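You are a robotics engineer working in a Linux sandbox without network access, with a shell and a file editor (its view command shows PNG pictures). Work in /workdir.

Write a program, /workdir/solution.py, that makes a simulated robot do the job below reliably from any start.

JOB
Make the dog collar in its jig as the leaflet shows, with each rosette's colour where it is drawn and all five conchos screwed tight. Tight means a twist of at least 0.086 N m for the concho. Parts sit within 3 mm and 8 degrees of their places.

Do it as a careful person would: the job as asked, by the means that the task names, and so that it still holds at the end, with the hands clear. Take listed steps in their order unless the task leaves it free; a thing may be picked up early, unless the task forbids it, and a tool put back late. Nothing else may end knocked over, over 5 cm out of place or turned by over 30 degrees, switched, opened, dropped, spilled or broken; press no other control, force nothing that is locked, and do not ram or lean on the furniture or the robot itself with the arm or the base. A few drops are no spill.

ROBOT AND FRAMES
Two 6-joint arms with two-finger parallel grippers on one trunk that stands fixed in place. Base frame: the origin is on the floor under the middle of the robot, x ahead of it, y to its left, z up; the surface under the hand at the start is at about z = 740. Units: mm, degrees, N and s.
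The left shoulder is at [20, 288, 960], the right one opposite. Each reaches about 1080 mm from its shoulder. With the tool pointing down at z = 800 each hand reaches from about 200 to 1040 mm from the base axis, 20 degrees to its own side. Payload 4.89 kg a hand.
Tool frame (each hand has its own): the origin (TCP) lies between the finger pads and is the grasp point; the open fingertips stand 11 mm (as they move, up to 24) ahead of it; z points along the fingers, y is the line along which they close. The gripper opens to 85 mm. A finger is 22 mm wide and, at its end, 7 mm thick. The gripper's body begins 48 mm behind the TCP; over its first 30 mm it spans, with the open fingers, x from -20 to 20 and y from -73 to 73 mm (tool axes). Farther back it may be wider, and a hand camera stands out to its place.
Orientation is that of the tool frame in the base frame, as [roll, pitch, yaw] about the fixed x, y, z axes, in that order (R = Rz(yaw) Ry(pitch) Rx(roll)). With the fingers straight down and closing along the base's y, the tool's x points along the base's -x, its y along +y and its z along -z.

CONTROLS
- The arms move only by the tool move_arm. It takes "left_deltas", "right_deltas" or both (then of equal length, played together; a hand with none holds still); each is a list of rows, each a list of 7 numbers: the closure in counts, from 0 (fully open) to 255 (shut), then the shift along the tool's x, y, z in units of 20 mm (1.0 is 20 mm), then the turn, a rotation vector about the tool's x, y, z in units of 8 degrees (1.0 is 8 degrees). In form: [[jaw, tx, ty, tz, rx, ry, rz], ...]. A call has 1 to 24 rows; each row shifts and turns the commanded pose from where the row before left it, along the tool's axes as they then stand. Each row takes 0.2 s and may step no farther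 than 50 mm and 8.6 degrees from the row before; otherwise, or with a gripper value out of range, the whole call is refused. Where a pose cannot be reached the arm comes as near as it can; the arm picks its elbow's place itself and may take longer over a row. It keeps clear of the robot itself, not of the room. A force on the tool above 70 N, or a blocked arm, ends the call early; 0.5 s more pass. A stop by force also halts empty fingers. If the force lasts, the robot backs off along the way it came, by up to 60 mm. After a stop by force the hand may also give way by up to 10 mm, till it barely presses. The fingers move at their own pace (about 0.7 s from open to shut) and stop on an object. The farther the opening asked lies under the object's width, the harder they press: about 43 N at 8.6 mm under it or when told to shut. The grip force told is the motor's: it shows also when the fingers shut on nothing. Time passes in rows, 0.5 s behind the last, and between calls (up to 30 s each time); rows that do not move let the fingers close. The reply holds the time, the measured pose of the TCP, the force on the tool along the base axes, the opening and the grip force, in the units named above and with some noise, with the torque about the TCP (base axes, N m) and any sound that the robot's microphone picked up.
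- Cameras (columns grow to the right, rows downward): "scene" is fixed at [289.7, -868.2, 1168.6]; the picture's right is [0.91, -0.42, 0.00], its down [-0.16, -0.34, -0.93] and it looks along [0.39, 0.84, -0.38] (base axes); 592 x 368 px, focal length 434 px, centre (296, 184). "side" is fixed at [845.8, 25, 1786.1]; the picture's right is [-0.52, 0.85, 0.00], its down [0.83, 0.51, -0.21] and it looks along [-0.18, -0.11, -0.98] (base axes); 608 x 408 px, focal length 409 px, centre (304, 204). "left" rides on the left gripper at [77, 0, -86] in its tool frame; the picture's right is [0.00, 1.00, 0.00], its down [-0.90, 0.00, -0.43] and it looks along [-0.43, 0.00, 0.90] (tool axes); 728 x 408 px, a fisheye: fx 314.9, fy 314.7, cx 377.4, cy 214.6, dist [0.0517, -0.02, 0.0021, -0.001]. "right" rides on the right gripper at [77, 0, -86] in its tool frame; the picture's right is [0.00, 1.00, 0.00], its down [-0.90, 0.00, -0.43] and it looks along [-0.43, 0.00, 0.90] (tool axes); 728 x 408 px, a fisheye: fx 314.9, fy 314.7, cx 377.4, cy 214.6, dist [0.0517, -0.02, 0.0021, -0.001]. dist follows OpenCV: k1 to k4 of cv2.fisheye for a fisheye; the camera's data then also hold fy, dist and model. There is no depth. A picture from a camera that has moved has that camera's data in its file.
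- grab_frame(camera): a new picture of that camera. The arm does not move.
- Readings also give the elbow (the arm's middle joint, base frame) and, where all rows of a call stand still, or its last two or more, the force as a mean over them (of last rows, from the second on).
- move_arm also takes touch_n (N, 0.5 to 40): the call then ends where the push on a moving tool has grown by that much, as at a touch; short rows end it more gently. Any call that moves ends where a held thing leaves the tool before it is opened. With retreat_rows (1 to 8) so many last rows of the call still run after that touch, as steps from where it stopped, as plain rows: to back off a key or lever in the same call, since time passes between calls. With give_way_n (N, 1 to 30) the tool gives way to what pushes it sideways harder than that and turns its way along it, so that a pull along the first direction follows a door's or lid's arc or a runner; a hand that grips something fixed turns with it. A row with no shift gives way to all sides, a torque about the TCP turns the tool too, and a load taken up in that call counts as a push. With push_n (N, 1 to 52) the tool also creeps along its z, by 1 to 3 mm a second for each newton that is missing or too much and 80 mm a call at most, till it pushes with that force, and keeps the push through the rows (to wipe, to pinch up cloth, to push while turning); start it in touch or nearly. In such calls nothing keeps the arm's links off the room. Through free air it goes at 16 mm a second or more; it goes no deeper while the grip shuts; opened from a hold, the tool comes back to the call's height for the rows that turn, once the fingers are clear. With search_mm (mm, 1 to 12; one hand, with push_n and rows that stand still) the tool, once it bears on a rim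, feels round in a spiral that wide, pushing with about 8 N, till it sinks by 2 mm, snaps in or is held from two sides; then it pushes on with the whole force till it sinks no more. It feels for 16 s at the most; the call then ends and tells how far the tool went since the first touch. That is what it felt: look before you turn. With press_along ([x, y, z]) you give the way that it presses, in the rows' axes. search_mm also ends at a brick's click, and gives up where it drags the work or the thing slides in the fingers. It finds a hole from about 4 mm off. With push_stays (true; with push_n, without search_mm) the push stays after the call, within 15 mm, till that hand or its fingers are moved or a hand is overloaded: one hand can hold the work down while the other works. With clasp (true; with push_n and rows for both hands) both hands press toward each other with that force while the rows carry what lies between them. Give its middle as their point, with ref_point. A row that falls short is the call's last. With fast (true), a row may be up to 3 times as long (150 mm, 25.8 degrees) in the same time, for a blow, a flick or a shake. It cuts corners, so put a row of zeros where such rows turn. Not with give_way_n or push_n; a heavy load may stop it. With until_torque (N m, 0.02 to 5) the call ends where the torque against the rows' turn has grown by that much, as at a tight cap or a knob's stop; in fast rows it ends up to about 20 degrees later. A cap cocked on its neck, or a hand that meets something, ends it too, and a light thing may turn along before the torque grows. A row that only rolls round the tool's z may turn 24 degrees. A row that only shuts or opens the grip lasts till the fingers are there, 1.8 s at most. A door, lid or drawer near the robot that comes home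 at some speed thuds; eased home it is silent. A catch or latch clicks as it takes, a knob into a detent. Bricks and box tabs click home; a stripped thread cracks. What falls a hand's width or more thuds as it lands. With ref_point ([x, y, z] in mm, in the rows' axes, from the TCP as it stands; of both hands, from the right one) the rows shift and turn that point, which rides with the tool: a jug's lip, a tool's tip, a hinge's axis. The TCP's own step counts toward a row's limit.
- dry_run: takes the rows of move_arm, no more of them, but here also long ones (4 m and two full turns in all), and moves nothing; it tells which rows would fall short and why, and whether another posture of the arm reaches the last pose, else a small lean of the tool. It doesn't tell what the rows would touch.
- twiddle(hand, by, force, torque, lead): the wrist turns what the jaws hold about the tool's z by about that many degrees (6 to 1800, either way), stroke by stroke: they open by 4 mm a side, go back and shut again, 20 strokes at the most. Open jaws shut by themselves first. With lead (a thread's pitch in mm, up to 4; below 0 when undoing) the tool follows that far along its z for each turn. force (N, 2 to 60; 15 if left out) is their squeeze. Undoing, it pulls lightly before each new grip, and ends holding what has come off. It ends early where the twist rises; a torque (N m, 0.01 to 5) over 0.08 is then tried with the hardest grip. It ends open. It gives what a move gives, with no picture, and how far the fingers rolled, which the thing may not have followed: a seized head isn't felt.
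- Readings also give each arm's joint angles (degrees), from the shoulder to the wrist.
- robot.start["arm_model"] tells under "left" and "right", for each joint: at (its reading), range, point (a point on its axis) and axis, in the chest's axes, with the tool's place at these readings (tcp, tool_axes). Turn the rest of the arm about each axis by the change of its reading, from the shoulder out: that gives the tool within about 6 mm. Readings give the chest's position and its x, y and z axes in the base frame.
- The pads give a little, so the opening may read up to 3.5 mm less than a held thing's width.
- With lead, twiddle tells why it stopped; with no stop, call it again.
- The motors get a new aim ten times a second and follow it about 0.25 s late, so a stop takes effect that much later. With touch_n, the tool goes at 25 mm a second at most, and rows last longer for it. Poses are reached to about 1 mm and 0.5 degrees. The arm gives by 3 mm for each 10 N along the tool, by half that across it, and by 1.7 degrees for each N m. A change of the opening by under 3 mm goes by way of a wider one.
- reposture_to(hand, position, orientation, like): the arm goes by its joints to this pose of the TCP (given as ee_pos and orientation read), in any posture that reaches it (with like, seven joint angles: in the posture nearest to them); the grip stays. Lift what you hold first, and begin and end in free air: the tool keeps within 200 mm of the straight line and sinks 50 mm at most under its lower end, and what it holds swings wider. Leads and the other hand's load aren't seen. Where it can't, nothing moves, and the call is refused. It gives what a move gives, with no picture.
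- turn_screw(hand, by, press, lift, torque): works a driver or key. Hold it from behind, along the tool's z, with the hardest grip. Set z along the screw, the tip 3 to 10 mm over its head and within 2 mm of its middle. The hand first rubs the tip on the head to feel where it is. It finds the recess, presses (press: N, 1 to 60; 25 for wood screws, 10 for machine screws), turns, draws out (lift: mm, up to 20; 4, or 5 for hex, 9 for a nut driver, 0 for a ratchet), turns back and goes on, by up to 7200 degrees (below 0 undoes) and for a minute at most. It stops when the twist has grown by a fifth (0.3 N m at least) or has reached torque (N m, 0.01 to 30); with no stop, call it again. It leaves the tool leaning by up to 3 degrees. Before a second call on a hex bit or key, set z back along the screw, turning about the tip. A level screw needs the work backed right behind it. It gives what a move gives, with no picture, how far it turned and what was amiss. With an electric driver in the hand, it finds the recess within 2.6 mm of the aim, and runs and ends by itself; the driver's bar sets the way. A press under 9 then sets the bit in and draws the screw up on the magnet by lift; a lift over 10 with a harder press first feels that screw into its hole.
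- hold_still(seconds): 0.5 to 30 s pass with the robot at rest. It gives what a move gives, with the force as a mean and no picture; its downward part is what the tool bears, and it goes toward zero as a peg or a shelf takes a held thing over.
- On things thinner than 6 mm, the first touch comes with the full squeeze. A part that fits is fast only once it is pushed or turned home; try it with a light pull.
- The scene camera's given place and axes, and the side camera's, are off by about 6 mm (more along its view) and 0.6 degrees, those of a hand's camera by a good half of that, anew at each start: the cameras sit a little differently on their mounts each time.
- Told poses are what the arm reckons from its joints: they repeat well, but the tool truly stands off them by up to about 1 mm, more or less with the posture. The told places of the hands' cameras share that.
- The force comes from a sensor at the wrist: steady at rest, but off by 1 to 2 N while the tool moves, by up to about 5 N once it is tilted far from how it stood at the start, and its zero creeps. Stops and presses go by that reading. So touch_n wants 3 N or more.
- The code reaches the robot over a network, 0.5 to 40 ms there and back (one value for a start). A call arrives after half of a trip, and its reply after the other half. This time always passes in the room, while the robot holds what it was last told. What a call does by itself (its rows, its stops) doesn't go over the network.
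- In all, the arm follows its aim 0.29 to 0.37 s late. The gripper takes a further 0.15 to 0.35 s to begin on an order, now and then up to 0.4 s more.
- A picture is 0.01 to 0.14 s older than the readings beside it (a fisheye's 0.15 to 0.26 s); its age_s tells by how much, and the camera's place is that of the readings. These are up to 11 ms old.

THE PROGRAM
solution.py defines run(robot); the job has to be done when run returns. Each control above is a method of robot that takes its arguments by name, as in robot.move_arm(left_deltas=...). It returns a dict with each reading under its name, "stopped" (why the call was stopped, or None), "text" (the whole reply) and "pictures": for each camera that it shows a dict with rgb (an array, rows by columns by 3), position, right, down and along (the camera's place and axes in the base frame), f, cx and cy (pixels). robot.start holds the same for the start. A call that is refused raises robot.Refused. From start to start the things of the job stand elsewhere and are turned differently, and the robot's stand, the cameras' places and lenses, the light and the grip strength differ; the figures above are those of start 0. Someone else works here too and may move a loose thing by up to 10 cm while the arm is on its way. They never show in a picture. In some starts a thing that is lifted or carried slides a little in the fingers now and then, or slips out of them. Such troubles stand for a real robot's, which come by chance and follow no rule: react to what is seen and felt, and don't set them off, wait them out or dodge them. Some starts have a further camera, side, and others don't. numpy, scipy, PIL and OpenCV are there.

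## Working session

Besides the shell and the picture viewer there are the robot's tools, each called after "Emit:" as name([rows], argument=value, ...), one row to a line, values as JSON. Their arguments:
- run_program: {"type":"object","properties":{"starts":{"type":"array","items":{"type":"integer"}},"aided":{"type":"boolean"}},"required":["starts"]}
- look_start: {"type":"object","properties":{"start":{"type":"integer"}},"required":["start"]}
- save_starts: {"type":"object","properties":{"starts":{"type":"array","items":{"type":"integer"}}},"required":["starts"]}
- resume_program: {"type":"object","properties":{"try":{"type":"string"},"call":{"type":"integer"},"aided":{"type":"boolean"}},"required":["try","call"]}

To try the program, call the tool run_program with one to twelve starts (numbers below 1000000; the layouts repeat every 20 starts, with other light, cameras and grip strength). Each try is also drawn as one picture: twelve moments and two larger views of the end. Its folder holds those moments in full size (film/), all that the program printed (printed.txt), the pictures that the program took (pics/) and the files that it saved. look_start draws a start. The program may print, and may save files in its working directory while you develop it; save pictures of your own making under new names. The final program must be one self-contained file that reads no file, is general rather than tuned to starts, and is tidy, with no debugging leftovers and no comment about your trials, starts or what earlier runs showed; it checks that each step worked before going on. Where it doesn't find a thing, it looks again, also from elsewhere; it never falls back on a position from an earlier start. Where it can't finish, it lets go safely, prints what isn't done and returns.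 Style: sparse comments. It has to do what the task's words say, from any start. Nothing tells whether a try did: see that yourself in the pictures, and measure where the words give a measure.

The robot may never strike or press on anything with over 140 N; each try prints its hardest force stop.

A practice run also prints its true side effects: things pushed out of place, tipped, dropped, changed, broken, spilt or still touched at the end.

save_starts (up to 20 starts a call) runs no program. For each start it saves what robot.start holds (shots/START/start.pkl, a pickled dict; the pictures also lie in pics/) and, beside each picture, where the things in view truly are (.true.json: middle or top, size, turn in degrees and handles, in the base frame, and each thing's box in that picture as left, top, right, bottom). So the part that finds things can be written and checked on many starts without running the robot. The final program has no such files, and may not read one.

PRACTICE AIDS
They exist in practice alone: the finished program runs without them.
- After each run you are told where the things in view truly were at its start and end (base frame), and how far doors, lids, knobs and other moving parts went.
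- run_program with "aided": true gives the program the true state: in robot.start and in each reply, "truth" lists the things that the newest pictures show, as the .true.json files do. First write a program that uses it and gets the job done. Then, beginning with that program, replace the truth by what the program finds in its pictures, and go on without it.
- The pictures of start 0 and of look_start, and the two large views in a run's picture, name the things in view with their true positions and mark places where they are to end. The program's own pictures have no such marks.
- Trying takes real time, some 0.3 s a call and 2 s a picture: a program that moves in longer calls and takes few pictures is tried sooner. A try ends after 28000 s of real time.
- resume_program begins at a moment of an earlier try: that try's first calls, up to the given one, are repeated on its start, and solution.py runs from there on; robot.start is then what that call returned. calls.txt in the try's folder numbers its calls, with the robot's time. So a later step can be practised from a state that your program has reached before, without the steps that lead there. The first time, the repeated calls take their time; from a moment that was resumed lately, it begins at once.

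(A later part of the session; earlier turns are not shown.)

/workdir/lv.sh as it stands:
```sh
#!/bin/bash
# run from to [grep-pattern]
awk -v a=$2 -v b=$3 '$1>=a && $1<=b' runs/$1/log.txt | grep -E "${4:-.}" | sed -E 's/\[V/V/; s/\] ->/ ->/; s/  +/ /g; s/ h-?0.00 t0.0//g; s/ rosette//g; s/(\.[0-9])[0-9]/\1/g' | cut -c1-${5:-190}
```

Emit:
run_program(starts=[0,1,2,3,4,5,6,7], aided=true)

```text
start 0: the program ran to its end; ended at 305 s after 197 calls; force stops 0; side effects: none; picture: runs/020_start0/film.png
truly, at the start (base frame, mm): face strap middle [720.0, -45.0, 764.0], turned -90.0 degrees; inlay strip middle [780.0, -45.0, 763.0], turned -90.0 degrees; large rosette middle [750.0, 285.0, 763.0], turned -90.0 degrees; large rosette middle [675.0, -305.0, 763.0], turned -90.0 degrees; large rosette middle [605.0, 285.0, 763.0], turned -90.0 degrees; large rosette middle [675.0, -375.0, 763.0], turned -90.0 degrees; large rosette middle [675.0, 215.0, 763.0], turned -90.0 degrees; small rosette middle [605.0, -305.0, 762.0], turned -90.0 degrees; small rosette middle [605.0, 215.0, 762.0], turned -90.0 degrees; small rosette middle [750.0, -375.0, 762.0], turned -90.0 degrees; small rosette middle [675.0, 285.0, 762.0], turned -90.0 degrees; small rosette middle [605.0, -375.0, 762.0], turned -90.0 degrees; concho middle [837.0, 43.0, 745.0], turned 65.0 degrees; concho middle [845.0, -52.0, 745.0], turned -22.0 degrees; concho middle [808.0, 260.0, 757.0], turned 165.0 degrees; concho middle [902.0, -242.0, 745.0], turned 18.0 degrees
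truly, at the end (base frame, mm): face strap middle [636.0, -47.0, 770.0], turned -90.0 degrees; inlay strip middle [635.0, -48.0, 772.0], turned -90.0 degrees; large rosette middle [750.0, 285.0, 763.0], turned -90.0 degrees; large rosette middle [676.0, -305.0, 763.0], turned -90.0 degrees; large rosette middle [605.0, 285.0, 763.0], turned -90.0 degrees; large rosette middle [676.0, -375.0, 763.0], turned -90.0 degrees; large rosette middle [675.0, 215.0, 763.0], turned -90.0 degrees; small rosette middle [606.0, -305.0, 762.0], turned -90.0 degrees; small rosette middle [605.0, 215.0, 762.0], turned -90.0 degrees; small rosette middle [751.0, -375.0, 762.0], turned -90.0 degrees; small rosette middle [675.0, 285.0, 762.0], turned -90.0 degrees; small rosette middle [606.0, -375.0, 762.0], turned -90.0 degrees; concho middle [837.0, 43.0, 745.0], turned 65.0 degrees; concho middle [845.0, -52.0, 745.0], turned -22.0 degrees; concho middle [808.0, 261.0, 757.0], turned 165.0 degrees; concho middle [902.0, -242.0, 745.0], turned 18.0 degrees
165 the face strap: it slipped out | 289 search | 305 The collar is made.

start 1: the program ran to its end; ended at 1422 s after 989 calls; force stops 0; side effects: none; picture: runs/020_start1/film.png
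truly, at the start (base frame, mm): face strap middle [670.0, 105.0, 764.0], turned -90.0 degrees; inlay strip middle [730.0, 105.0, 763.0], turned -90.0 degrees; large rosette middle [700.0, 435.0, 763.0], turned -90.0 degrees; large rosette middle [625.0, -155.0, 763.0], turned -90.0 degrees; large rosette middle [555.0, 435.0, 763.0], turned -90.0 degrees; large rosette middle [625.0, -225.0, 763.0], turned -90.0 degrees; large rosette middle [625.0, 365.0, 763.0], turned -90.0 degrees; small rosette middle [555.0, -155.0, 762.0], turned -90.0 degrees; small rosette middle [555.0, 365.0, 762.0], turned -90.0 degrees; small rosette middle [700.0, -225.0, 762.0], turned -90.0 degrees; small rosette middle [625.0, 435.0, 762.0], turned -90.0 degrees; small rosette middle [555.0, -225.0, 762.0], turned -90.0 degrees; concho middle [496.0, 121.0, 745.0], turned 102.0 degrees; concho middle [797.0, 294.0, 745.0], turned 69.0 degrees; concho middle [473.0, 221.0, 745.0], turned -103.0 degrees; concho middle [494.0, -29.0, 745.0], turned -71.0 degrees
truly, at the end (base frame, mm): face strap middle [585.0, 105.0, 770.0], turned -90.0 degrees; inlay strip middle [643.0, 104.0, 753.0], turned -90.0 degrees; large rosette middle [700.0, 435.0, 763.0], turned -90.0 degrees; large rosette middle [625.0, -155.0, 763.0], turned -90.0 degrees; large rosette middle [555.0, 435.0, 763.0], turned -90.0 degrees; large rosette middle [625.0, -225.0, 763.0], turned -90.0 degrees; large rosette middle [625.0, 365.0, 763.0], turned -90.0 degrees; small rosette middle [555.0, -155.0, 762.0], turned -90.0 degrees; small rosette middle [555.0, 365.0, 762.0], turned -90.0 degrees; small rosette middle [700.0, -225.0, 762.0], turned -90.0 degrees; small rosette middle [625.0, 435.0, 762.0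], turned -90.0 degrees; small rosette middle [555.0, -225.0, 762.0], turned -90.0 degrees; concho middle [496.0, 121.0, 745.0], turned 102.0 degrees; concho middle [797.0, 294.0, 745.0], turned 69.0 degrees; concho middle [473.0, 221.0, 745.0], turned -103.0 degrees; concho middle [494.0, -29.0, 745.0], turned -71.0 degrees
159 the face strap: it slipped out | 224 the inlay strip: it slipped out | 308 the inlay strip: the inlay strip was not found | 516 the inlay strip: the inlay strip was not found | 722 the inlay strip: the inlay strip is not in the jig | 930 the inlay strip: the inlay strip is not in the jig | 1153 the inlay strip: the inlay strip is not in the jig | 1363 the inlay strip: the inlay strip is not in the jig | 1413 the inlay strip: the inlay strip was not found | 1415 FAILED the inlay strip | 1421 Not done: the inlay strip

start 2: the program ran to its end; ended at 240 s after 167 calls; force stops 0; side effects: none; picture: runs/020_start2/film.png
truly, at the start (base frame, mm): face strap middle [620.0, -45.0, 764.0], turned -90.0 degrees; inlay strip middle [680.0, -45.0, 763.0], turned -90.0 degrees; large rosette middle [650.0, 285.0, 763.0], turned -90.0 degrees; large rosette middle [575.0, -305.0, 763.0], turned -90.0 degrees; large rosette middle [505.0, 285.0, 763.0], turned -90.0 degrees; large rosette middle [575.0, -375.0, 763.0], turned -90.0 degrees; large rosette middle [575.0, 215.0, 763.0], turned -90.0 degrees; small rosette middle [505.0, -305.0, 762.0], turned -90.0 degrees; small rosette middle [505.0, 215.0, 762.0], turned -90.0 degrees; small rosette middle [650.0, -375.0, 762.0], turned -90.0 degrees; small rosette middle [575.0, 285.0, 762.0], turned -90.0 degrees; small rosette middle [505.0, -375.0, 762.0], turned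 -90.0 degrees; concho middle [728.0, 220.0, 745.0], turned 122.0 degrees; concho middle [749.0, -45.0, 745.0], turned 9.0 degrees; concho middle [439.0, 98.0, 745.0], turned 104.0 degrees; concho middle [773.0, -165.0, 745.0], turned -72.0 degrees
truly, at the end (base frame, mm): face strap middle [536.0, -45.0, 770.0], turned -90.0 degrees; inlay strip middle [535.0, -46.0, 772.0], turned -90.0 degrees; large rosette middle [650.0, 285.0, 763.0], turned -90.0 degrees; large rosette middle [575.0, -305.0, 763.0], turned -90.0 degrees; large rosette middle [505.0, 285.0, 763.0], turned -90.0 degrees; large rosette middle [575.0, -375.0, 763.0], turned -90.0 degrees; large rosette middle [575.0, 215.0, 763.0], turned -90.0 degrees; small rosette middle [505.0, -305.0, 762.0], turned -90.0 degrees; small rosette middle [505.0, 215.0, 762.0], turned -90.0 degrees; small rosette middle [650.0, -375.0, 762.0], turned -90.0 degrees; small rosette middle [575.0, 285.0, 762.0], turned -90.0 degrees; small rosette middle [505.0, -375.0, 762.0], turned -90.0 degrees; concho middle [728.0, 220.0, 745.0], turned 122.0 degrees; concho middle [749.0, -45.0, 745.0], turned 9.0 degrees; concho middle [439.0, 98.0, 745.0], turned 104.0 degrees; concho middle [773.0, -165.0, 745.0], turned -72.0 degrees
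239 The collar is made.

start 3: the program ran to its end; ended at 696 s after 544 calls; force stops 0; side effects: none; picture: runs/020_start3/film.png
truly, at the start (base frame, mm): face strap middle [670.0, 105.0, 764.0], turned -90.0 degrees; inlay strip middle [730.0, 105.0, 763.0], turned -90.0 degrees; large rosette middle [700.0, 435.0, 763.0], turned -90.0 degrees; large rosette middle [625.0, -155.0, 763.0], turned -90.0 degrees; large rosette middle [555.0, 435.0, 763.0], turned -90.0 degrees; large rosette middle [625.0, -225.0, 763.0], turned -90.0 degrees; large rosette middle [625.0, 365.0, 763.0], turned -90.0 degrees; small rosette middle [555.0, -155.0, 762.0], turned -90.0 degrees; small rosette middle [555.0, 365.0, 762.0], turned -90.0 degrees; small rosette middle [700.0, -225.0, 762.0], turned -90.0 degrees; small rosette middle [625.0, 435.0, 762.0], turned -90.0 degrees; small rosette middle [555.0, -225.0, 762.0], turned -90.0 degrees; concho middle [486.0, 271.0, 745.0], turned -110.0 degrees; concho middle [494.0, 384.0, 745.0], turned 24.0 degrees; concho middle [791.0, 298.0, 745.0], turned -122.0 degrees; concho middle [830.0, -189.0, 745.0], turned 179.0 degrees
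truly, at the end (base frame, mm): face strap middle [585.0, 105.0, 770.0], turned -90.0 degrees; inlay strip middle [641.0, 106.0, 753.0], turned -90.0 degrees; large rosette middle [700.0, 435.0, 763.0], turned -90.0 degrees; large rosette middle [625.0, -155.0, 763.0], turned -90.0 degrees; large rosette middle [555.0, 435.0, 763.0], turned -90.0 degrees; large rosette middle [625.0, -225.0, 763.0], turned -90.0 degrees; large rosette middle [625.0, 365.0, 763.0], turned -90.0 degrees; small rosette middle [555.0, -155.0, 762.0], turned -90.0 degrees; small rosette middle [555.0, 365.0, 762.0], turned -90.0 degrees; small rosette middle [700.0, -225.0, 762.0], turned -90.0 degrees; small rosette middle [625.0, 435.0, 762.0], turned -90.0 degrees; small rosette middle [555.0, -225.0, 762.0], turned -90.0 degrees; concho middle [486.0, 271.0, 745.0], turned -110.0 degrees; concho middle [494.0, 384.0, 745.0], turned 24.0 degrees; concho middle [791.0, 298.0, 745.0], turned -122.0 degrees; concho middle [830.0, -189.0, 745.0], turned 179.0 degrees
162 the face strap: it slipped out | 228 the inlay strip: it slipped out | 357 the inlay strip: the inlay strip was not found | 422 the inlay strip: the inlay strip was not found | 473 the inlay strip: the inlay strip was not found | 523 the inlay strip: the inlay strip was not found | 588 the inlay strip: the inlay strip was not found | 637 the inlay strip: the inlay strip was not found | 686 the inlay strip: the inlay strip was not found | 689 FAILED the inlay strip | 695 Not done: the inlay strip

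start 4: the program ran to its end; ended at 241 s after 163 calls; force stops 0; side effects: none; picture: runs/020_start4/film.png
truly, at the start (base frame, mm): face strap middle [620.0, 55.0, 764.0], turned -90.0 degrees; inlay strip middle [680.0, 55.0, 763.0], turned -90.0 degrees; large rosette middle [650.0, 385.0, 763.0], turned -90.0 degrees; large rosette middle [575.0, -205.0, 763.0], turned -90.0 degrees; large rosette middle [505.0, 385.0, 763.0], turned -90.0 degrees; large rosette middle [575.0, -275.0, 763.0], turned -90.0 degrees; large rosette middle [575.0, 315.0, 763.0], turned -90.0 degrees; small rosette middle [505.0, -205.0, 762.0], turned -90.0 degrees; small rosette middle [505.0, 315.0, 762.0], turned -90.0 degrees; small rosette middle [650.0, -275.0, 762.0], turned -90.0 degrees; small rosette middle [575.0, 385.0, 762.0], turned -90.0 degrees; small rosette middle [505.0, -275.0, 762.0], turned -90.0 degrees; concho middle [410.0, 189.0, 745.0], turned -51.0 degrees; concho middle [739.0, 358.0, 745.0], turned -117.0 degrees; concho middle [683.0, 432.0, 751.0], turned -11.0 degrees; concho middle [626.0, -210.0, 757.0], turned -161.0 degrees
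truly, at the end (base frame, mm): face strap middle [536.0, 55.0, 770.0], turned -90.0 degrees; inlay strip middle [536.0, 55.0, 772.0], turned -90.0 degrees; large rosette middle [650.0, 385.0, 763.0], turned -90.0 degrees; large rosette middle [575.0, -205.0, 763.0], turned -90.0 degrees; large rosette middle [505.0, 385.0, 763.0], turned -90.0 degrees; large rosette middle [575.0, -275.0, 763.0], turned -90.0 degrees; large rosette middle [575.0, 315.0, 763.0], turned -90.0 degrees; small rosette middle [505.0, -205.0, 762.0], turned -90.0 degrees; small rosette middle [505.0, 315.0, 762.0], turned -90.0 degrees; small rosette middle [650.0, -275.0, 762.0], turned -90.0 degrees; small rosette middle [575.0, 385.0, 762.0], turned -90.0 degrees; small rosette middle [505.0, -275.0, 762.0], turned -90.0 degrees; concho middle [410.0, 189.0, 745.0], turned -51.0 degrees; concho middle [739.0, 358.0, 745.0], turned -117.0 degrees; concho middle [683.0, 432.0, 751.0], turned -12.0 degrees; concho middle [626.0, -210.0, 757.0], turned -161.0 degrees
226 search | 240 The collar is made.

start 5: the program ran to its end; ended at 355 s after 238 calls; force stops 0; side effects: none; picture: runs/020_start5/film.png
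truly, at the start (base frame, mm): face strap middle [620.0, -45.0, 764.0], turned -90.0 degrees; inlay strip middle [680.0, -45.0, 763.0], turned -90.0 degrees; large rosette middle [650.0, 285.0, 763.0], turned -90.0 degrees; large rosette middle [575.0, -305.0, 763.0], turned -90.0 degrees; large rosette middle [505.0, 285.0, 763.0], turned -90.0 degrees; large rosette middle [575.0, -375.0, 763.0], turned -90.0 degrees; large rosette middle [575.0, 215.0, 763.0], turned -90.0 degrees; small rosette middle [505.0, -305.0, 762.0], turned -90.0 degrees; small rosette middle [505.0, 215.0, 762.0], turned -90.0 degrees; small rosette middle [650.0, -375.0, 762.0], turned -90.0 degrees; small rosette middle [575.0, 285.0, 762.0], turned -90.0 degrees; small rosette middle [505.0, -375.0, 762.0], turned -90.0 degrees; concho middle [484.0, 96.0, 757.0], turned -43.0 degrees; concho middle [490.0, -67.0, 757.0], turned -63.0 degrees; concho middle [577.0, -161.0, 757.0], turned -96.0 degrees; concho middle [749.0, -154.0, 745.0], turned -166.0 degrees
truly, at the end (base frame, mm): face strap middle [535.0, -45.0, 770.0], turned -90.0 degrees; inlay strip middle [535.0, -46.0, 772.0], turned -90.0 degrees; large rosette middle [650.0, 285.0, 763.0], turned -90.0 degrees; large rosette middle [575.0, -305.0, 763.0], turned -90.0 degrees; large rosette middle [505.0, 285.0, 763.0], turned -90.0 degrees; large rosette middle [575.0, -375.0, 763.0], turned -90.0 degrees; large rosette middle [575.0, 215.0, 763.0], turned -90.0 degrees; small rosette middle [505.0, -305.0, 762.0], turned -90.0 degrees; small rosette middle [505.0, 215.0, 762.0], turned -90.0 degrees; small rosette middle [650.0, -375.0, 762.0], turned -90.0 degrees; small rosette middle [575.0, 285.0, 762.0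], turned -90.0 degrees; small rosette middle [505.0, -375.0, 762.0], turned -90.0 degrees; concho middle [484.0, 96.0, 757.0], turned -43.0 degrees; concho middle [490.0, -67.0, 757.0], turned -63.0 degrees; concho middle [577.0, -161.0, 757.0], turned -96.0 degrees; concho middle [749.0, -154.0, 745.0], turned -166.0 degrees
152 the face strap: the posts were not seen | 180 the face strap: it slipped out | 208 the face strap: the jig was not found | 306 the inlay strip: it slipped out | 354 The collar is made.

start 6: the program ran to its end; ended at 294 s after 200 calls; force stops 0; side effects: none; picture: runs/020_start6/film.png
truly, at the start (base frame, mm): face strap middle [570.0, -45.0, 764.0], turned -90.0 degrees; inlay strip middle [630.0, -45.0, 763.0], turned -90.0 degrees; large rosette middle [600.0, 285.0, 763.0], turned -90.0 degrees; large rosette middle [525.0, -305.0, 763.0], turned -90.0 degrees; large rosette middle [455.0, 285.0, 763.0], turned -90.0 degrees; large rosette middle [525.0, -375.0, 763.0], turned -90.0 degrees; large rosette middle [525.0, 215.0, 763.0], turned -90.0 degrees; small rosette middle [455.0, -305.0, 762.0], turned -90.0 degrees; small rosette middle [455.0, 215.0, 762.0], turned -90.0 degrees; small rosette middle [600.0, -375.0, 762.0], turned -90.0 degrees; small rosette middle [525.0, 285.0, 762.0], turned -90.0 degrees; small rosette middle [455.0, -375.0, 762.0], turned -90.0 degrees; concho middle [396.0, 87.0, 745.0], turned -76.0 degrees; concho middle [388.0, -77.0, 745.0], turned 54.0 degrees; concho middle [645.0, 201.0, 757.0], turned -41.0 degrees; concho middle [567.0, -254.0, 757.0], turned 166.0 degrees
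truly, at the end (base frame, mm): face strap middle [486.0, -45.0, 770.0], turned -90.0 degrees; inlay strip middle [485.0, -45.0, 772.0], turned -90.0 degrees; large rosette middle [600.0, 285.0, 763.0], turned -90.0 degrees; large rosette middle [525.0, -305.0, 763.0], turned -90.0 degrees; large rosette middle [455.0, 285.0, 763.0], turned -90.0 degrees; large rosette middle [525.0, -375.0, 763.0], turned -90.0 degrees; large rosette middle [525.0, 215.0, 763.0], turned -90.0 degrees; small rosette middle [455.0, -305.0, 762.0], turned -90.0 degrees; small rosette middle [455.0, 215.0, 762.0], turned -90.0 degrees; small rosette middle [600.0, -375.0, 762.0], turned -90.0 degrees; small rosette middle [525.0, 285.0, 762.0], turned -90.0 degrees; small rosette middle [455.0, -375.0, 762.0], turned -90.0 degrees; concho middle [396.0, 87.0, 745.0], turned -76.0 degrees; concho middle [388.0, -77.0, 745.0], turned 54.0 degrees; concho middle [645.0, 201.0, 757.0], turned -41.0 degrees; concho middle [567.0, -254.0, 757.0], turned 166.0 degrees
158 the face strap: it slipped out | 248 the inlay strip: it slipped out | 294 The collar is made.

start 7: the program ran to its end; ended at 1100 s after 670 calls; force stops 0; side effects: none; picture: runs/020_start7/film.png
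truly, at the start (base frame, mm): face strap middle [520.0, 155.0, 764.0], turned -90.0 degrees; inlay strip middle [580.0, 155.0, 763.0], turned -90.0 degrees; large rosette middle [550.0, 485.0, 763.0], turned -90.0 degrees; large rosette middle [475.0, -105.0, 763.0], turned -90.0 degrees; large rosette middle [405.0, 485.0, 763.0], turned -90.0 degrees; large rosette middle [475.0, -175.0, 763.0], turned -90.0 degrees; large rosette middle [475.0, 415.0, 763.0], turned -90.0 degrees; small rosette middle [405.0, -105.0, 762.0], turned -90.0 degrees; small rosette middle [405.0, 415.0, 762.0], turned -90.0 degrees; small rosette middle [550.0, -175.0, 762.0], turned -90.0 degrees; small rosette middle [475.0, 485.0, 762.0], turned -90.0 degrees; small rosette middle [405.0, -175.0, 762.0], turned -90.0 degrees; concho middle [667.0, 401.0, 745.0], turned 167.0 degrees; concho middle [605.0, 404.0, 757.0], turned 156.0 degrees; concho middle [481.0, 363.0, 757.0], turned -19.0 degrees; concho middle [388.0, 177.0, 757.0], turned 114.0 degrees
truly, at the end (base frame, mm): face strap middle [484.0, 185.0, 754.0], turned -90.0 degrees; inlay strip middle [578.0, 155.0, 763.0], turned -90.0 degrees; large rosette middle [548.0, 485.0, 763.0], turned -90.0 degrees; large rosette middle [474.0, -105.0, 763.0], turned -90.0 degrees; large rosette middle [403.0, 485.0, 763.0], turned -90.0 degrees; large rosette middle [474.0, -175.0, 763.0], turned -90.0 degrees; large rosette middle [473.0, 415.0, 763.0], turned -90.0 degrees; small rosette middle [404.0, -105.0, 762.0], turned -90.0 degrees; small rosette middle [403.0, 415.0, 762.0], turned -90.0 degrees; small rosette middle [549.0, -175.0, 762.0], turned -90.0 degrees; small rosette middle [473.0, 485.0, 762.0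], turned -90.0 degrees; small rosette middle [404.0, -175.0, 762.0], turned -90.0 degrees; concho middle [667.0, 401.0, 745.0], turned 167.0 degrees; concho middle [603.0, 404.0, 757.0], turned 156.0 degrees; concho middle [479.0, 363.0, 757.0], turned -19.0 degrees; concho middle [386.0, 177.0, 757.0], turned 114.0 degrees
160 the face strap: it slipped out | 292 the face strap: the face strap is not in the jig | 436 the face strap: the face strap is not in the jig | 564 the face strap: the face strap is not in the jig | 692 the face strap: the face strap is not in the jig | 836 the face strap: the face strap is not in the jig | 964 the face strap: the face strap is not in the jig | 1091 the face strap: the face strap is not in the jig | 1094 FAILED the face strap | 1100 Not done: the face strap
```

```bash
cd /workdir; ./lv.sh 020_start1 200 530 "." 200 | head -60; echo; ./lv.sh 020_start7 140 300 "." 200 | head -50
```

```text
 203.7 find_bar V31 [110. 0. 13.] 100 . 15.0 276.0 0.0 -> P([142.0, 2.0, 13.0])
 203.7 fit_strip V31 inlay strip P([142.0, 2.0, 13.0]) -> P([144.4, 0.8, 11.1] h-0.1 t0.0)
 209.0 find_post V32 [ 0. -112. 33.2] 5.0 -> [ -0.3 -111.7 33.2]
 212.5 find_post V33 [ 0. 112. 33.2] 5.0 -> [ -0.4 112.1 33.2]
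 212.5 measure_posts [left -90 -> P([-0.3, 0.2, 0.0] h0.0 t0.0)
 212.5 TEXT 145 ['every row is in reach']
 217.8 lower True 31.8 P([144.3, 0.5, 32.1] h-90.0 t0.1) 25.2
 220.2 closed 14.8
 220.2 pick_up [left inlay strip P([144.4, 0.8, 10.0] h-0.1 t0.0) -90.1 -> P([0.3, 0.0, 22.1] h-89.9 t0.1)
 221.3 TRUTH inlay[144,0,33] y-90 t0
 221.3 fit_held_strip V34 P([144.1, 0.7, 33.3] h-0.0 t0.1) -> None
 224.3 FAULT drop inlay strip P([-0.7, -0.4, 63.1] h-90.0 t0.0)
 224.3 PRINT the inlay strip: it slipped out
 226.1 > add_strip [. inlay strip 1]
 230.7 TRUTH inlay[37,-1,1] y-90 t0
 230.7 find_bar V35 [110. 0. 13.] 100 . 15.0 276.0 0.0 -> P([38.0, -8.0, 13.0])
 230.7 fit_strip V35 inlay strip P([38.0, -8.0, 13.0]) -> None
 234.0 find_bar V36 [38. -8. 13.] 40 . 15.0 276.0 0.0 -> P([36.0, 0.0, 13.0])
 234.0 fit_strip V36 inlay strip P([36.0, 0.0, 13.0]) -> P([36.3, -0.3, 1.1] h0.1 t0.0)
 234.0 TEXT 163 ['every row is in reach']
 242.7 lower False 21.8 P([36.7, -28.1, 40.1] h-89.6 t0.0) 18.4
 253.5 lower False 22.0 P([40.3, -27.9, 26.1] h-90.1 t0.0) 0.0
 256.5 DRAG [23.1 0. 0. ] P([62.6, -28.0, 25.8] h-90.1 t0.1)
 257.5 return_strip [left inlay strip P([36.3, -0.3, 1.1] h0.1 t0.0) -> None
 262.1 TRUTH inlay[57,-1,1] y-90 t0
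 262.1 find_bar V37 [110. 0. 13.] 100 . 15.0 276.0 0.0 -> P([58.0, -6.0, 13.0])
 262.1 fit_strip V37 inlay strip P([58.0, -6.0, 13.0]) -> P([56.9, -1.0, 0.8] h0.3 t0.0)
 265.3 find_bar V38 [58. -6. 13.] 40 . 15.0 276.0 0.0 -> P([32.0, 4.0, 13.0])
 265.3 fit_strip V38 inlay strip P([32.0, 4.0, 13.0]) -> None
 268.4 find_bar V39 [110. 0. 13.] 100 . 15.0 276.0 0.0 -> P([58.0, -6.0, 13.0])
 268.4 fit_strip V39 inlay strip P([58.0, -6.0, 13.0]) -> P([56.7, -1.1, 1.0] h0.3 t0.0)
 271.7 find_bar V40 [58. -6. 13.] 40 . 15.0 276.0 0.0 -> P([32.0, -8.0, 13.0])
 271.7 fit_strip V40 inlay strip P([32.0, -8.0, 13.0]) -> None
 275.1 find_bar V41 [-10. 0. 13.] 100 . 15.0 276.0 0.0 -> P([50.0, -10.0, 13.0])
 275.1 fit_strip V41 inlay strip P([50.0, -10.0, 13.0]) -> P([56.2, -0.8, 1.0] h0.2 t0.0)
 278.8 find_bar V42 [ 50. -10. 13.] 40 . 15.0 276.0 0.0 -> P([32.0, 10.0, 13.0])
 278.8 fit_strip V42 inlay strip P([32.0, 10.0, 13.0]) -> None
 282.3 find_bar V43 [ 70. 120. 13.] 100 . 15.0 276.0 0.0 -> P([56.0, 22.0, 13.0])
 282.3 fit_strip V43 inlay strip P([56.0, 22.0, 13.0]) -> P([56.9, -0.4, 0.7] h0.3 t0.0)
 286.0 find_bar V44 [56. 22. 13.] 40 . 15.0 276.0 0.0 -> P([32.0, 12.0, 13.0])
 286.0 fit_strip V44 inlay strip P([32.0, 12.0, 13.0]) -> None
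 289.4 find_bar V45 [ 70. -120. 13.] 100 . 15.0 276.0 0.0 -> P([54.0, -22.0, 13.0])
 289.4 fit_strip V45 inlay strip P([54.0, -22.0, 13.0]) -> P([56.3, -1.2, 2.3] h0.3 t0.0)
 293.1 find_bar V46 [ 54. -22. 13.] 40 . 15.0 276.0 0.0 -> P([32.0, 10.0, 13.0])
 293.1 fit_strip V46 inlay strip P([32.0, 10.0, 13.0]) -> None
 296.2 find_bar V47 [180. 0. 13.] 100 . 15.0 276.0 0.0 -> P([228.8, -85.7, 13.0] h12.0 t0.0)
 296.2 fit_strip V47 inlay strip P([228.8, -85.7, 13.0] h12.0 t0.0) -> None
 300.1 find_bar V48 [228.9 -85.7 13. ] 40 . 15.0 276.0 0.0 -> P([254.2, -91.3, 13.0] h10.0 t0.0)
 300.1 fit_strip V48 inlay strip P([254.2, -91.3, 13.0] h10.0 t0.0) -> None
 304.8 find_bar V49 [-90. 0. 13.] 100 . 15.0 276.0 0.0 -> P([-78.0, 34.0, 13.0])
 304.8 fit_strip V49 inlay strip P([-78.0, 34.0, 13.0]) -> None
 308.0 find_bar V50 [-78. 34. 13.] 40 . 15.0 276.0 0.0 -> P([-38.0, 34.0, 13.0])
 308.0 fit_strip V50 inlay strip P([-38.0, 34.0, 13.0]) -> None
 308.0 PRINT the inlay strip: the inlay strip was not found
 310.4 > add_strip [. inlay strip 2]
 313.5 find_bar V51 [ 0. 60. 16.] 170 . 36 400 0.0 -> P([-2.0, -22.0, 16.0])
 318.2 find_bar V52 [ -2. -22. 16.] 70 . 36 400 0.0 -> P([0.0, 6.0, 16.0])
 318.2 find_post_row V52 P([0.0, 6.0, 16.0]) -> [ 0. -0.5 33.2]
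 322.0 find_post V53 [ 0. -112. 33.2] 12 -> [ 0.1 -112. 33.2]
 325.6 find_post V54 [ 0. 112. 33.2] 12 -> [ -0.4 112.4 33.2]

 140.9 find_bar V23 [110. 0. 13.] 100 . 28.0 290.0 0.0 -> P([82.0, 0.0, 13.0])
 140.9 fit_strip V23 face strap P([82.0, 0.0, 13.0]) -> P([84.6, 0.1, 12.8] h0.0 t0.0)
 146.2 find_post V24 [ 0. -112. 33.2] 5.0 -> [ 0.2 -112.2 33.2]
 149.7 find_post V25 [ 0. 112. 33.2] 5.0 -> [ -0.3 112.2 33.2]
 149.7 measure_posts [left -90 -> P([-0.0, 0.0, 0.0] h0.1 t0.0)
 149.7 TEXT 99 ['every row is in reach']
 155.1 lower True 31.2 P([85.1, 0.3, 31.2] h-90.0 t0.0) 38.5
 157.3 closed 28.0
 157.3 pick_up [left face strap P([84.6, 0.1, 10.0] h0.0 t0.0) -89.9 -> P([-0.2, -0.0, 21.1] h-89.6 t0.0)
 158.3 TRUTH face [85,0,33] y-90 t0
 158.3 fit_held_strip V26 P([84.9, 0.0, 34.7] h0.4 t0.0) -> P([84.9, 0.0, 34.7] h0.4 t0.0)
 160.9 FAULT drop face strap P([-0.2, -0.0, 61.1] h-89.5 t0.3)
 160.9 PRINT the face strap: it slipped out
 162.9 > add_strip [. face strap 1]
 167.5 TRUTH face [44,-1,2] y-89 t0
 167.5 find_bar V27 [110. 0. 13.] 100 . 28.0 290.0 0.0 -> P([46.0, -8.0, 13.0])
 167.5 fit_strip V27 face strap P([46.0, -8.0, 13.0]) -> P([41.1, -0.6, 2.6] h0.7 t0.0)
 170.9 find_bar V28 [46. -8. 13.] 40 . 28.0 290.0 0.0 -> P([43.9, -6.0, 13.0] h2.0 t0.0)
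 170.9 fit_strip V28 face strap P([43.9, -6.0, 13.0] h2.0 t0.0) -> P([41.7, -0.7, 3.0] h0.6 t0.0)
 170.9 TEXT 117 ['every row is in reach']
 179.9 lower False 21.2 P([41.9, -28.4, 39.3] h-89.5 t0.1) 31.1
 190.7 lower False 22.0 P([49.6, -28.1, 27.5] h-89.5 t0.1) 0.0
 192.5 DRAG [10.9 0. 0. ] P([59.9, -28.0, 27.4] h-89.1 t0.1)
 193.5 return_strip [left face strap P([41.7, -0.7, 3.0] h0.6 t0.0) -> None
 198.1 TRUTH face [51,30,2] y-90 t0
 198.1 find_bar V29 [110. 0. 13.] 100 . 28.0 290.0 0.0 -> P([54.0, 28.0, 13.0])
 198.1 fit_strip V29 face strap P([54.0, 28.0, 13.0]) -> P([50.7, 29.9, 2.8] h0.0 t0.0)
 201.4 find_bar V30 [54. 28. 13.] 40 . 28.0 290.0 0.0 -> P([52.0, 30.0, 13.0])
 201.4 fit_strip V30 face strap P([52.0, 30.0, 13.0]) -> P([50.5, 30.1, 2.4] h0.0 t0.0)
 201.4 TEXT 134 ['every row is in reach']
 211.0 lower False 21.2 P([51.0, 28.3, 33.5] h-90.0 t0.1) 30.8
 221.8 lower False 22.0 P([57.5, 27.9, 27.5] h-89.9 t0.1) 0.0
 222.8 DRAG [3. 0. 0.] P([59.2, 28.0, 27.4] h-89.9 t0.1)
 223.8 return_strip [left face strap P([50.5, 30.1, 2.4] h0.0 t0.0) -> None
 228.5 find_bar V31 [110. 0. 13.] 100 . 28.0 290.0 0.0 -> P([54.0, 32.0, 13.0])
 228.5 fit_strip V31 face strap P([54.0, 32.0, 13.0]) -> P([50.6, 30.0, 2.6] h0.1 t0.0)
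 231.9 find_bar V32 [54. 32. 13.] 40 . 28.0 290.0 0.0 -> P([52.0, 26.0, 13.0])
 231.9 fit_strip V32 face strap P([52.0, 26.0, 13.0]) -> P([50.4, 30.3, 2.6] h0.0 t0.0)
 231.9 TEXT 151 ['every row is in reach']
 241.4 lower False 21.2 P([50.9, 27.9, 33.5] h-89.9 t0.2) 30.8
 252.0 lower False 22.0 P([57.3, 27.8, 27.5] h-89.9 t0.2) 0.0
 253.0 DRAG [3. 0. 0.] P([59.5, 27.8, 27.4] h-89.9 t0.0)
 254.0 return_strip [left face strap P([50.4, 30.3, 2.6] h0.0 t0.0) -> None
 258.6 find_bar V33 [110. 0. 13.] 100 . 28.0 290.0 0.0 -> P([54.0, 32.0, 13.0])
 258.6 fit_strip V33 face strap P([54.0, 32.0, 13.0]) -> P([50.3, 30.0, 2.6] h0.0 t0.0)
 261.9 find_bar V34 [54. 32. 13.] 40 . 28.0 290.0 0.0 -> P([52.0, 26.0, 13.0])
 261.9 fit_strip V34 face strap P([52.0, 26.0, 13.0]) -> P([50.3, 30.2, 2.7] h0.0 t0.0)
 261.9 TEXT 168 ['every row is in reach']
 271.6 lower False 21.2 P([50.8, 28.4, 33.5] h-89.8 t0.1) 30.8
 282.2 lower False 22.0 P([57.6, 27.7, 27.5] h-89.8 t0.1) 0.0
```

View /workdir/runs/020_start7/film.png

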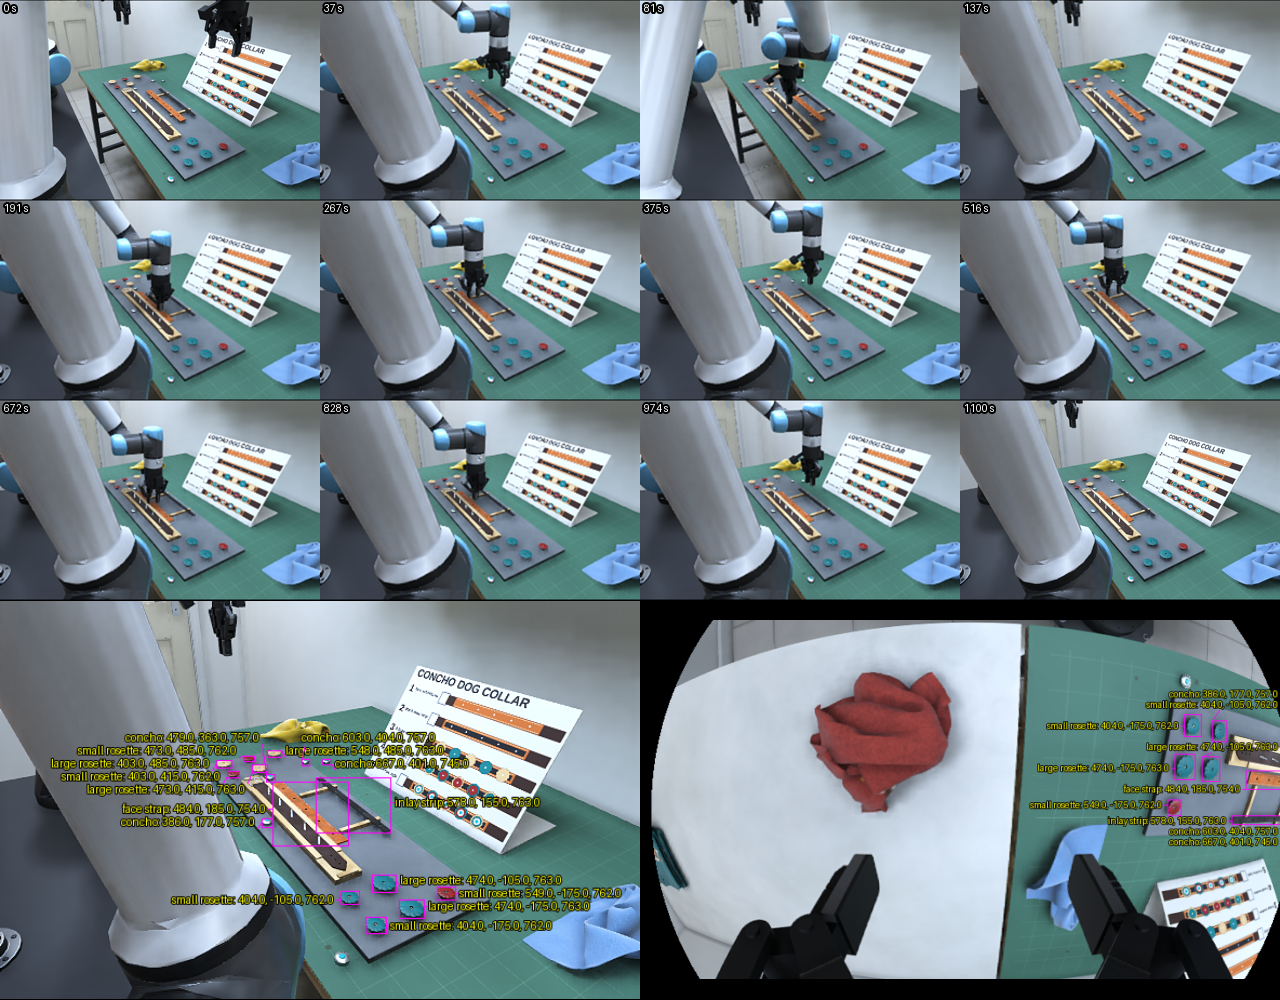

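```bash
cd /workdir; for s in 0 5 6; do echo == $s; ./lv.sh 020_start$s 140 400 "FAULT|TRUTH|return_strip|DRAG|PRINT|pick_up|SEARCH" 150 | head -16; done; echo == 1;  ./lv.sh 020_start1 516 730 "FAULT|TRUTH|return_strip|DRAG|PRINT|pick_up|SEARCH|lower|closed" 150 | head -24; echo == 3;  ./lv.sh 020_start3 220 360 "FAULT|TRUTH|return_strip|DRAG|PRINT|pick_up|SEARCH|lower|closed" 150 | head -24
```

```text
== 0
 160.9 pick_up [left face strap P([85.0, -0.4, 10.0] h-0.0 t0.0) -90.0 -> P([0.0, -0.0, 20.7] h-89.8 t0.1)
 161.9 TRUTH face [85,0,33] y-90 t0
 165.4 FAULT drop face strap P([-0.3, -0.4, 60.8] h-90.3 t0.2)
 165.4 PRINT the face strap: it slipped out
 172.4 TRUTH face [17,-1,18] y-90 t1
 194.7 pick_up [left face strap P([16.6, -28.0, 16.7] h0.1 t0.0) -89.8 -> P([0.1, -0.0, 22.9] h-90.2 t0.1)
 203.3 return_strip [left face strap P([16.5, -1.2, 18.5] h0.1 t0.0) -> None
 225.0 pick_up [left face strap P([85.0, 0.1, 10.0] h0.5 t0.0) -89.4 -> P([0.4, 0.0, 20.6] h-90.0 t0.1)
 240.5 TRUTH face [0,0,18] y-90 t0
 261.3 pick_up [left inlay strip P([144.2, -0.4, 10.0] h-0.0 t0.0) -90.0 -> P([0.1, -0.0, 21.6] h-89.8 t0.2)
 262.3 TRUTH inlay[144,0,33] y-90 t0
 289.7 SEARCH P([-0.8, -3.9, 43.8] h-89.1 t0.3)
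 296.9 TRUTH face [1,-2,18] y-90 t0 inlay[0,-3,20] y-90 t0
 305.2 PRINT The collar is made.
== 5
 152.6 PRINT the face strap: the posts were not seen
 176.2 pick_up [left face strap P([85.0, -0.3, 10.0] h0.0 t0.0) -89.9 -> P([0.8, -0.0, 20.5] h-90.2 t0.2)
 177.2 TRUTH face [85,0,34] y-90 t0
 180.6 FAULT drop face strap P([0.8, -1.2, 60.5] h-90.1 t0.2)
 180.6 PRINT the face strap: it slipped out
 187.4 TRUTH face [17,0,18] y-90 t1
 208.2 PRINT the face strap: the jig was not found
 237.1 pick_up [left face strap P([16.5, -28.0, 18.6] h-0.0 t0.0) -90.0 -> P([-0.0, -0.0, 21.1] h-89.9 t0.1)
 245.7 return_strip [left face strap P([16.6, -0.7, 20.3] h-0.0 t0.0) -> None
 267.1 pick_up [left face strap P([84.9, -0.6, 10.0] h-0.0 t0.0) -90.0 -> P([0.2, -0.0, 20.9] h-89.9 t0.1)
 282.4 TRUTH face [0,0,18] y-90 t0
 303.1 pick_up [left inlay strip P([144.7, 0.0, 10.0] h-0.0 t0.0) -90.0 -> P([0.4, 0.0, 21.5] h-90.0 t0.1)
 304.1 TRUTH inlay[144,0,33] y-90 t0
 306.4 FAULT drop inlay strip P([108.5, -0.2, 74.4] h-90.0 t0.1)
 306.4 PRINT the inlay strip: it slipped out
 329.7 pick_up [left inlay strip P([144.2, -0.1, 10.0] h0.0 t0.0) -89.9 -> P([0.3, 0.0, 22.2] h-89.9 t0.2)
== 6
 154.4 pick_up [left face strap P([84.7, -0.0, 10.0] h0.0 t0.0) -89.9 -> P([-0.6, -0.0, 20.5] h-89.7 t0.2)
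 155.4 TRUTH face [85,0,34] y-90 t0
 158.0 FAULT drop face strap P([0.2, 0.5, 60.5] h-90.0 t0.1)
 158.0 PRINT the face strap: it slipped out
 164.9 TRUTH face [58,1,8] y-90 t28
 179.6 pick_up [left face strap P([57.7, 28.0, 9.9] h0.0 t0.0) -89.9 -> P([-0.1, -0.0, 14.3] h-90.1 t0.1)
 187.7 return_strip [left face strap P([57.7, 0.0, 11.7] h0.0 t0.0) -> None
 209.2 pick_up [left face strap P([85.8, 0.4, 10.0] h0.5 t0.0) -89.4 -> P([0.3, 0.0, 21.2] h-90.0 t0.1)
 210.2 TRUTH face [86,1,33] y-89 t0
 224.3 TRUTH face [1,0,18] y-90 t0
 244.9 pick_up [left inlay strip P([144.3, 0.0, 10.0] h-0.0 t0.0) -90.0 -> P([0.9, 0.0, 22.0] h-90.3 t0.1)
 245.9 TRUTH inlay[144,1,33] y-90 t0
 248.8 FAULT drop inlay strip P([0.2, -1.8, 74.6] h-89.7 t0.1)
 248.8 PRINT the inlay strip: it slipped out
 255.5 TRUTH inlay[128,1,11] y-90 t0
 271.7 pick_up [left inlay strip P([127.1, 0.6, 10.0] h-0.5 t0.0) -90.5 -> P([0.4, -0.0, 21.4] h-90.2 t0.1)
== 1
 516.5 PRINT the inlay strip: the inlay strip was not found
 549.0 lower False 21.8 P([58.1, -28.2, 24.4] h-89.9 t0.1) 18.0
 566.2 lower False 22.0 P([60.8, -28.6, 26.1] h-90.4 t0.1) 0.0
 567.2 DRAG [3. 0. 0.] P([63.4, -28.4, 25.8] h-90.4 t0.2)
 568.2 return_strip [left inlay strip P([57.3, -1.0, 1.0] h-0.1 t0.0) -> None
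 597.3 lower False 21.8 P([57.7, -28.5, 24.5] h-90.0 t0.2) 18.0
 609.7 lower False 22.0 P([61.5, -27.7, 26.1] h-90.0 t0.2) 0.0
 610.7 DRAG [3. 0. 0.] P([63.4, -27.5, 25.9] h-90.0 t0.1)
 611.7 return_strip [left inlay strip P([57.6, -0.8, 1.0] h-0.0 t0.0) -> None
 643.4 lower False 21.8 P([58.6, -28.5, 24.6] h-89.8 t0.1) 18.0
 655.8 lower False 22.0 P([61.0, -28.2, 26.0] h-90.3 t0.1) 0.0
 656.8 DRAG [3. 0. 0.] P([63.1, -28.0, 25.9] h-90.3 t0.0)
 657.8 return_strip [left inlay strip P([57.5, -0.8, 1.2] h-0.1 t0.0) -> None
 687.1 lower False 21.8 P([57.7, -28.1, 24.5] h-90.2 t0.1) 18.0
 699.9 lower False 22.0 P([61.3, -28.0, 26.0] h-90.2 t0.2) 0.0
 700.9 DRAG [3. 0. 0.] P([63.3, -27.9, 25.9] h-90.2 t0.1)
 701.9 return_strip [left inlay strip P([57.5, -0.8, 0.8] h-0.1 t0.0) -> None
 722.9 PRINT the inlay strip: the inlay strip is not in the jig
== 3
 221.6 lower True 31.8 P([144.7, -0.0, 31.6] h-89.8 t0.1) 25.2
 224.0 closed 15.3
 224.0 pick_up [left inlay strip P([144.4, -0.1, 10.0] h-0.1 t0.0) -90.1 -> P([0.0, -0.0, 21.7] h-90.1 t0.1)
 225.0 TRUTH inlay[145,0,33] y-90 t0
 228.0 FAULT drop inlay strip P([0.1, -0.9, 62.1] h-89.7 t0.3)
 228.0 PRINT the inlay strip: it slipped out
 234.6 TRUTH inlay[17,0,19] y-90 t20
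 253.0 lower False 37.8 P([17.4, 27.7, 44.0] h-89.8 t0.3) 18.3
 263.4 lower False 38.0 P([21.0, 28.0, 41.9] h-90.3 t0.1) 0.0
 268.4 DRAG [42.2 0. 0. ] P([61.7, 28.2, 24.1] h-90.2 t0.1)
 269.4 return_strip [left inlay strip P([17.3, 0.5, 18.3] h-0.0 t0.0) -> None
 274.0 TRUTH inlay[36,1,1] y-90 t0
 292.6 lower False 21.8 P([35.5, 27.6, 40.4] h-90.1 t0.1) 18.1
 303.1 lower False 22.0 P([40.1, 28.2, 29.1] h-90.0 t0.2) 0.0
 306.2 DRAG [24. 0. 0.] P([62.2, 28.9, 25.9] h-90.1 t0.1)
 307.2 return_strip [left inlay strip P([35.4, 0.8, 0.8] h-0.1 t0.0) -> None
 311.9 TRUTH inlay[56,1,1] y-90 t0
 357.8 PRINT the inlay strip: the inlay strip was not found
```

```bash
cd /workdir; ./lv.sh 020_start5 130 260 "find_post|find_bar|PRINT|measure_posts" 150 | head -40; grep -H SLIP runs/01[0-9]*/log.txt | sed -E 's/runs.//; s/.log.txt//' | cut -c1-200 | head -30
```

```text
 140.9 find_bar V22 [110. 0. 13.] 100 . 28.0 290.0 0.0 -> P([84.0, 0.0, 13.0])
 146.2 find_post V23 [ 0. -112. 33.2] 5.0 -> None
 149.0 find_post V24 [ 0. -112. 33.2] 5.0 -> None
 152.6 find_post V25 [ 0. 112. 33.2] 5.0 -> [ 0.8 112.4 33.2]
 152.6 PRINT the face strap: the posts were not seen
 159.1 find_bar V26 [110. 0. 13.] 100 . 28.0 290.0 0.0 -> P([84.0, 0.0, 13.0])
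 164.5 find_post V27 [ 0. -112. 33.2] 5.0 -> [ 0.5 -112. 33.2]
 168.1 find_post V28 [ 0. 112. 33.2] 5.0 -> [ 0.6 112. 33.2]
 168.1 measure_posts [left -90 -> P([0.5, 0.0, 0.0] h-0.0 t0.0)
 180.6 PRINT the face strap: it slipped out
 187.4 find_bar V30 [ 0. 60. 16.] 170 . 36 400 0.0 -> None
 192.3 find_bar V31 [-90. 220. 16.] 170 . 36 400 0.0 -> None
 197.4 find_bar V32 [ -90. -100. 16.] 170 . 36 400 0.0 -> None
 203.0 find_bar V33 [120. 220. 16.] 170 . 36 400 0.0 -> None
 208.2 find_bar V34 [ 120. -100. 16.] 170 . 36 400 0.0 -> None
 208.2 PRINT the face strap: the jig was not found
 215.0 find_bar V35 [110. 0. 13.] 100 . 28.0 290.0 0.0 -> None
 218.3 find_bar V36 [110. 0. 13.] 100 . 28.0 290.0 0.0 -> None
 222.0 find_bar V37 [-10. 0. 13.] 100 . 28.0 290.0 0.0 -> P([18.0, -6.0, 13.0])
 225.3 find_bar V38 [18. -6. 13.] 40 . 28.0 290.0 0.0 -> P([18.0, 2.0, 13.0])
 250.4 find_bar V39 [110. 0. 13.] 100 . 28.0 290.0 0.0 -> P([84.0, 0.0, 13.0])
 255.8 find_post V40 [ 0. -112. 33.2] 5.0 -> [ 0.4 -111.9 33.2]
 259.3 find_post V41 [ 0. 112. 33.2] 5.0 -> [ 0.5 112. 33.2]
 259.3 measure_posts [left -90 -> P([0.4, 0.0, 0.0] h-0.0 t0.0)
017_start106: 348.1 SLIP 11 [ 57.  123.5  75.3] 0.0 ['add_rosette', 'place_rosette', 'sight_post', 'look_down_on', 'travel', 'move', 'follow', 'send']
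017_start119:1130.5 SLIP 9 [-2.1 15.9 74. ] 0.0 ['place_concho', 'sight_post', 'look_down_on', 'travel', 'move', 'follow', 'send']
019_start106: 728.1 SLIP 15 [115.1  41.6  71.7] 29.5 ['put_aside', 'set_down', 'travel', 'move', 'follow', 'faulty', 'send']
019_start106:1488.1 SLIP 2 [117.4 -38.5  35.8] 18.7 ['pick_up', 'close_on', 'rise', 'move', 'follow', 'faulty', 'send']
019_start106:1555.3 SLIP 2 [118.3 -38.2  37.6] 16.8 ['pick_up', 'close_on', 'rise', 'move', 'follow', 'faulty', 'send']
019_start106:1720.8 SLIP 5 [63.2 72.6 74.3] 18.7 ['place_rosette', 'thread', 'travel', 'move', 'follow', 'faulty', 'send']
019_start106:1783.8 SLIP 5 [-4.8 54.5 64.2] 18.7 ['place_rosette', 'thread', 'travel', 'move', 'follow', 'faulty', 'send']
019_start106:2007.1 SLIP 7 [75.1 91.2 74.3] 18.7 ['place_rosette', 'sight_post', 'look_down_on', 'travel', 'move', 'follow', 'faulty', 'send']
019_start106:2956.8 SLIP 10 [ 0.2 55.  56.6] 17.5 ['work', 'add_concho', 'screw_on', 'roll', 'faulty', 'send']
019_start106:3094.0 SLIP 13 [  95.3 -176.1   44.3] 11.3 ['add_concho', 'fetch_concho', 'right_concho', 'move', 'follow', 'faulty', 'send']
019_start106:3430.7 SLIP 10 [ 0.1 -0.6 56.7] 17.5 ['work', 'add_concho', 'screw_on', 'roll', 'faulty', 'send']
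019_start106:3480.4 SLIP 1 [ 0.  -0.3 58.1] 18.0 ['every', 'work', 'add_concho', 'screw_on', 'set_jaws', 'faulty', 'send']
019_start106:3540.9 SLIP 1 [ 0.1 -0.2 55.9] 29.3 ['every', 'work', 'add_concho', 'screw_on', 'set_jaws', 'faulty', 'send']
019_start107:1345.7 SLIP 5 [75.1 43.  75.1] 18.6 ['place_rosette', 'sight_post', 'look_down_on', 'travel', 'move', 'follow', 'faulty', 'send']
019_start117: 917.6 SLIP 1 [125.5 -39.2  27. ] 18.8 ['pick_rosette', 'pick_up', 'close_on', 'set_jaws', 'faulty', 'send']
019_start117:4167.8 SLIP 1 [ 0.5 55.4 54.1] 22.0 ['every', 'work', 'add_concho', 'screw_on', 'set_jaws', 'faulty', 'send']
019_start117:4201.6 SLIP 1 [ 0.8 54.8 57.9] 17.2 ['every', 'work', 'add_concho', 'screw_on', 'set_jaws', 'faulty', 'send']
019_start117:4230.2 SLIP 1 [ 0.9 54.1 58. ] 18.4 ['every', 'work', 'add_concho', 'screw_on', 'set_jaws', 'faulty', 'send']
019_start117:4244.9 SLIP 1 [ 0.6 55.5 58. ] 17.2 ['every', 'work', 'add_concho', 'screw_on', 'set_jaws', 'faulty', 'send']
019_start117:4288.1 SLIP 10 [ 1.  54.6 56.8] 31.6 ['work', 'add_concho', 'screw_on', 'roll', 'faulty', 'send']
019_start120: 981.0 SLIP 1 [ 63.1 112.5  27.6] 18.6 ['pick_rosette', 'pick_up', 'close_on', 'set_jaws', 'faulty', 'send']
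019_start120:1383.6 SLIP 1 [ 70.8 120.7  27.4] 18.6 ['pick_rosette', 'pick_up', 'close_on', 'set_jaws', 'faulty', 'send']
019_start120:1477.8 SLIP 1 [47.2 19.7 27.5] 18.6 ['pick_rosette', 'pick_up', 'close_on', 'set_jaws', 'faulty', 'send']
019_start120:1543.7 SLIP 1 [55.5 18.2 27.3] 18.6 ['pick_rosette', 'pick_up', 'close_on', 'set_jaws', 'faulty', 'send']
019_start120:1611.7 SLIP 1 [54.1 23.4 27.5] 18.6 ['pick_rosette', 'pick_up', 'close_on', 'set_jaws', 'faulty', 'send']
019_start120:2165.5 SLIP 1 [  1.1 112.6  58.6] 17.1 ['every', 'work', 'add_concho', 'screw_on', 'set_jaws', 'faulty', 'send']
019_start120:2221.7 SLIP 1 [  1.6 111.8  58.6] 17.5 ['every', 'work', 'add_concho', 'screw_on', 'set_jaws', 'faulty', 'send']
019_start121: 901.2 SLIP 1 [ 102.6 -220.9   27.9] 18.8 ['pick_rosette', 'pick_up', 'close_on', 'set_jaws', 'faulty', 'send']
019_start121:1500.5 SLIP 15 [  78.1 -109.1   76.7] 10.8 ['place_concho', 'sight_post', 'look_down_on', 'travel', 'move', 'follow', 'faulty', 'send']
019_start121:3475.8 SLIP 5 [ 76.7 112.   69.1] 11.2 ['place_concho', 'sight_post', 'look_down_on', 'travel', 'move', 'follow', 'faulty', 'send']
```

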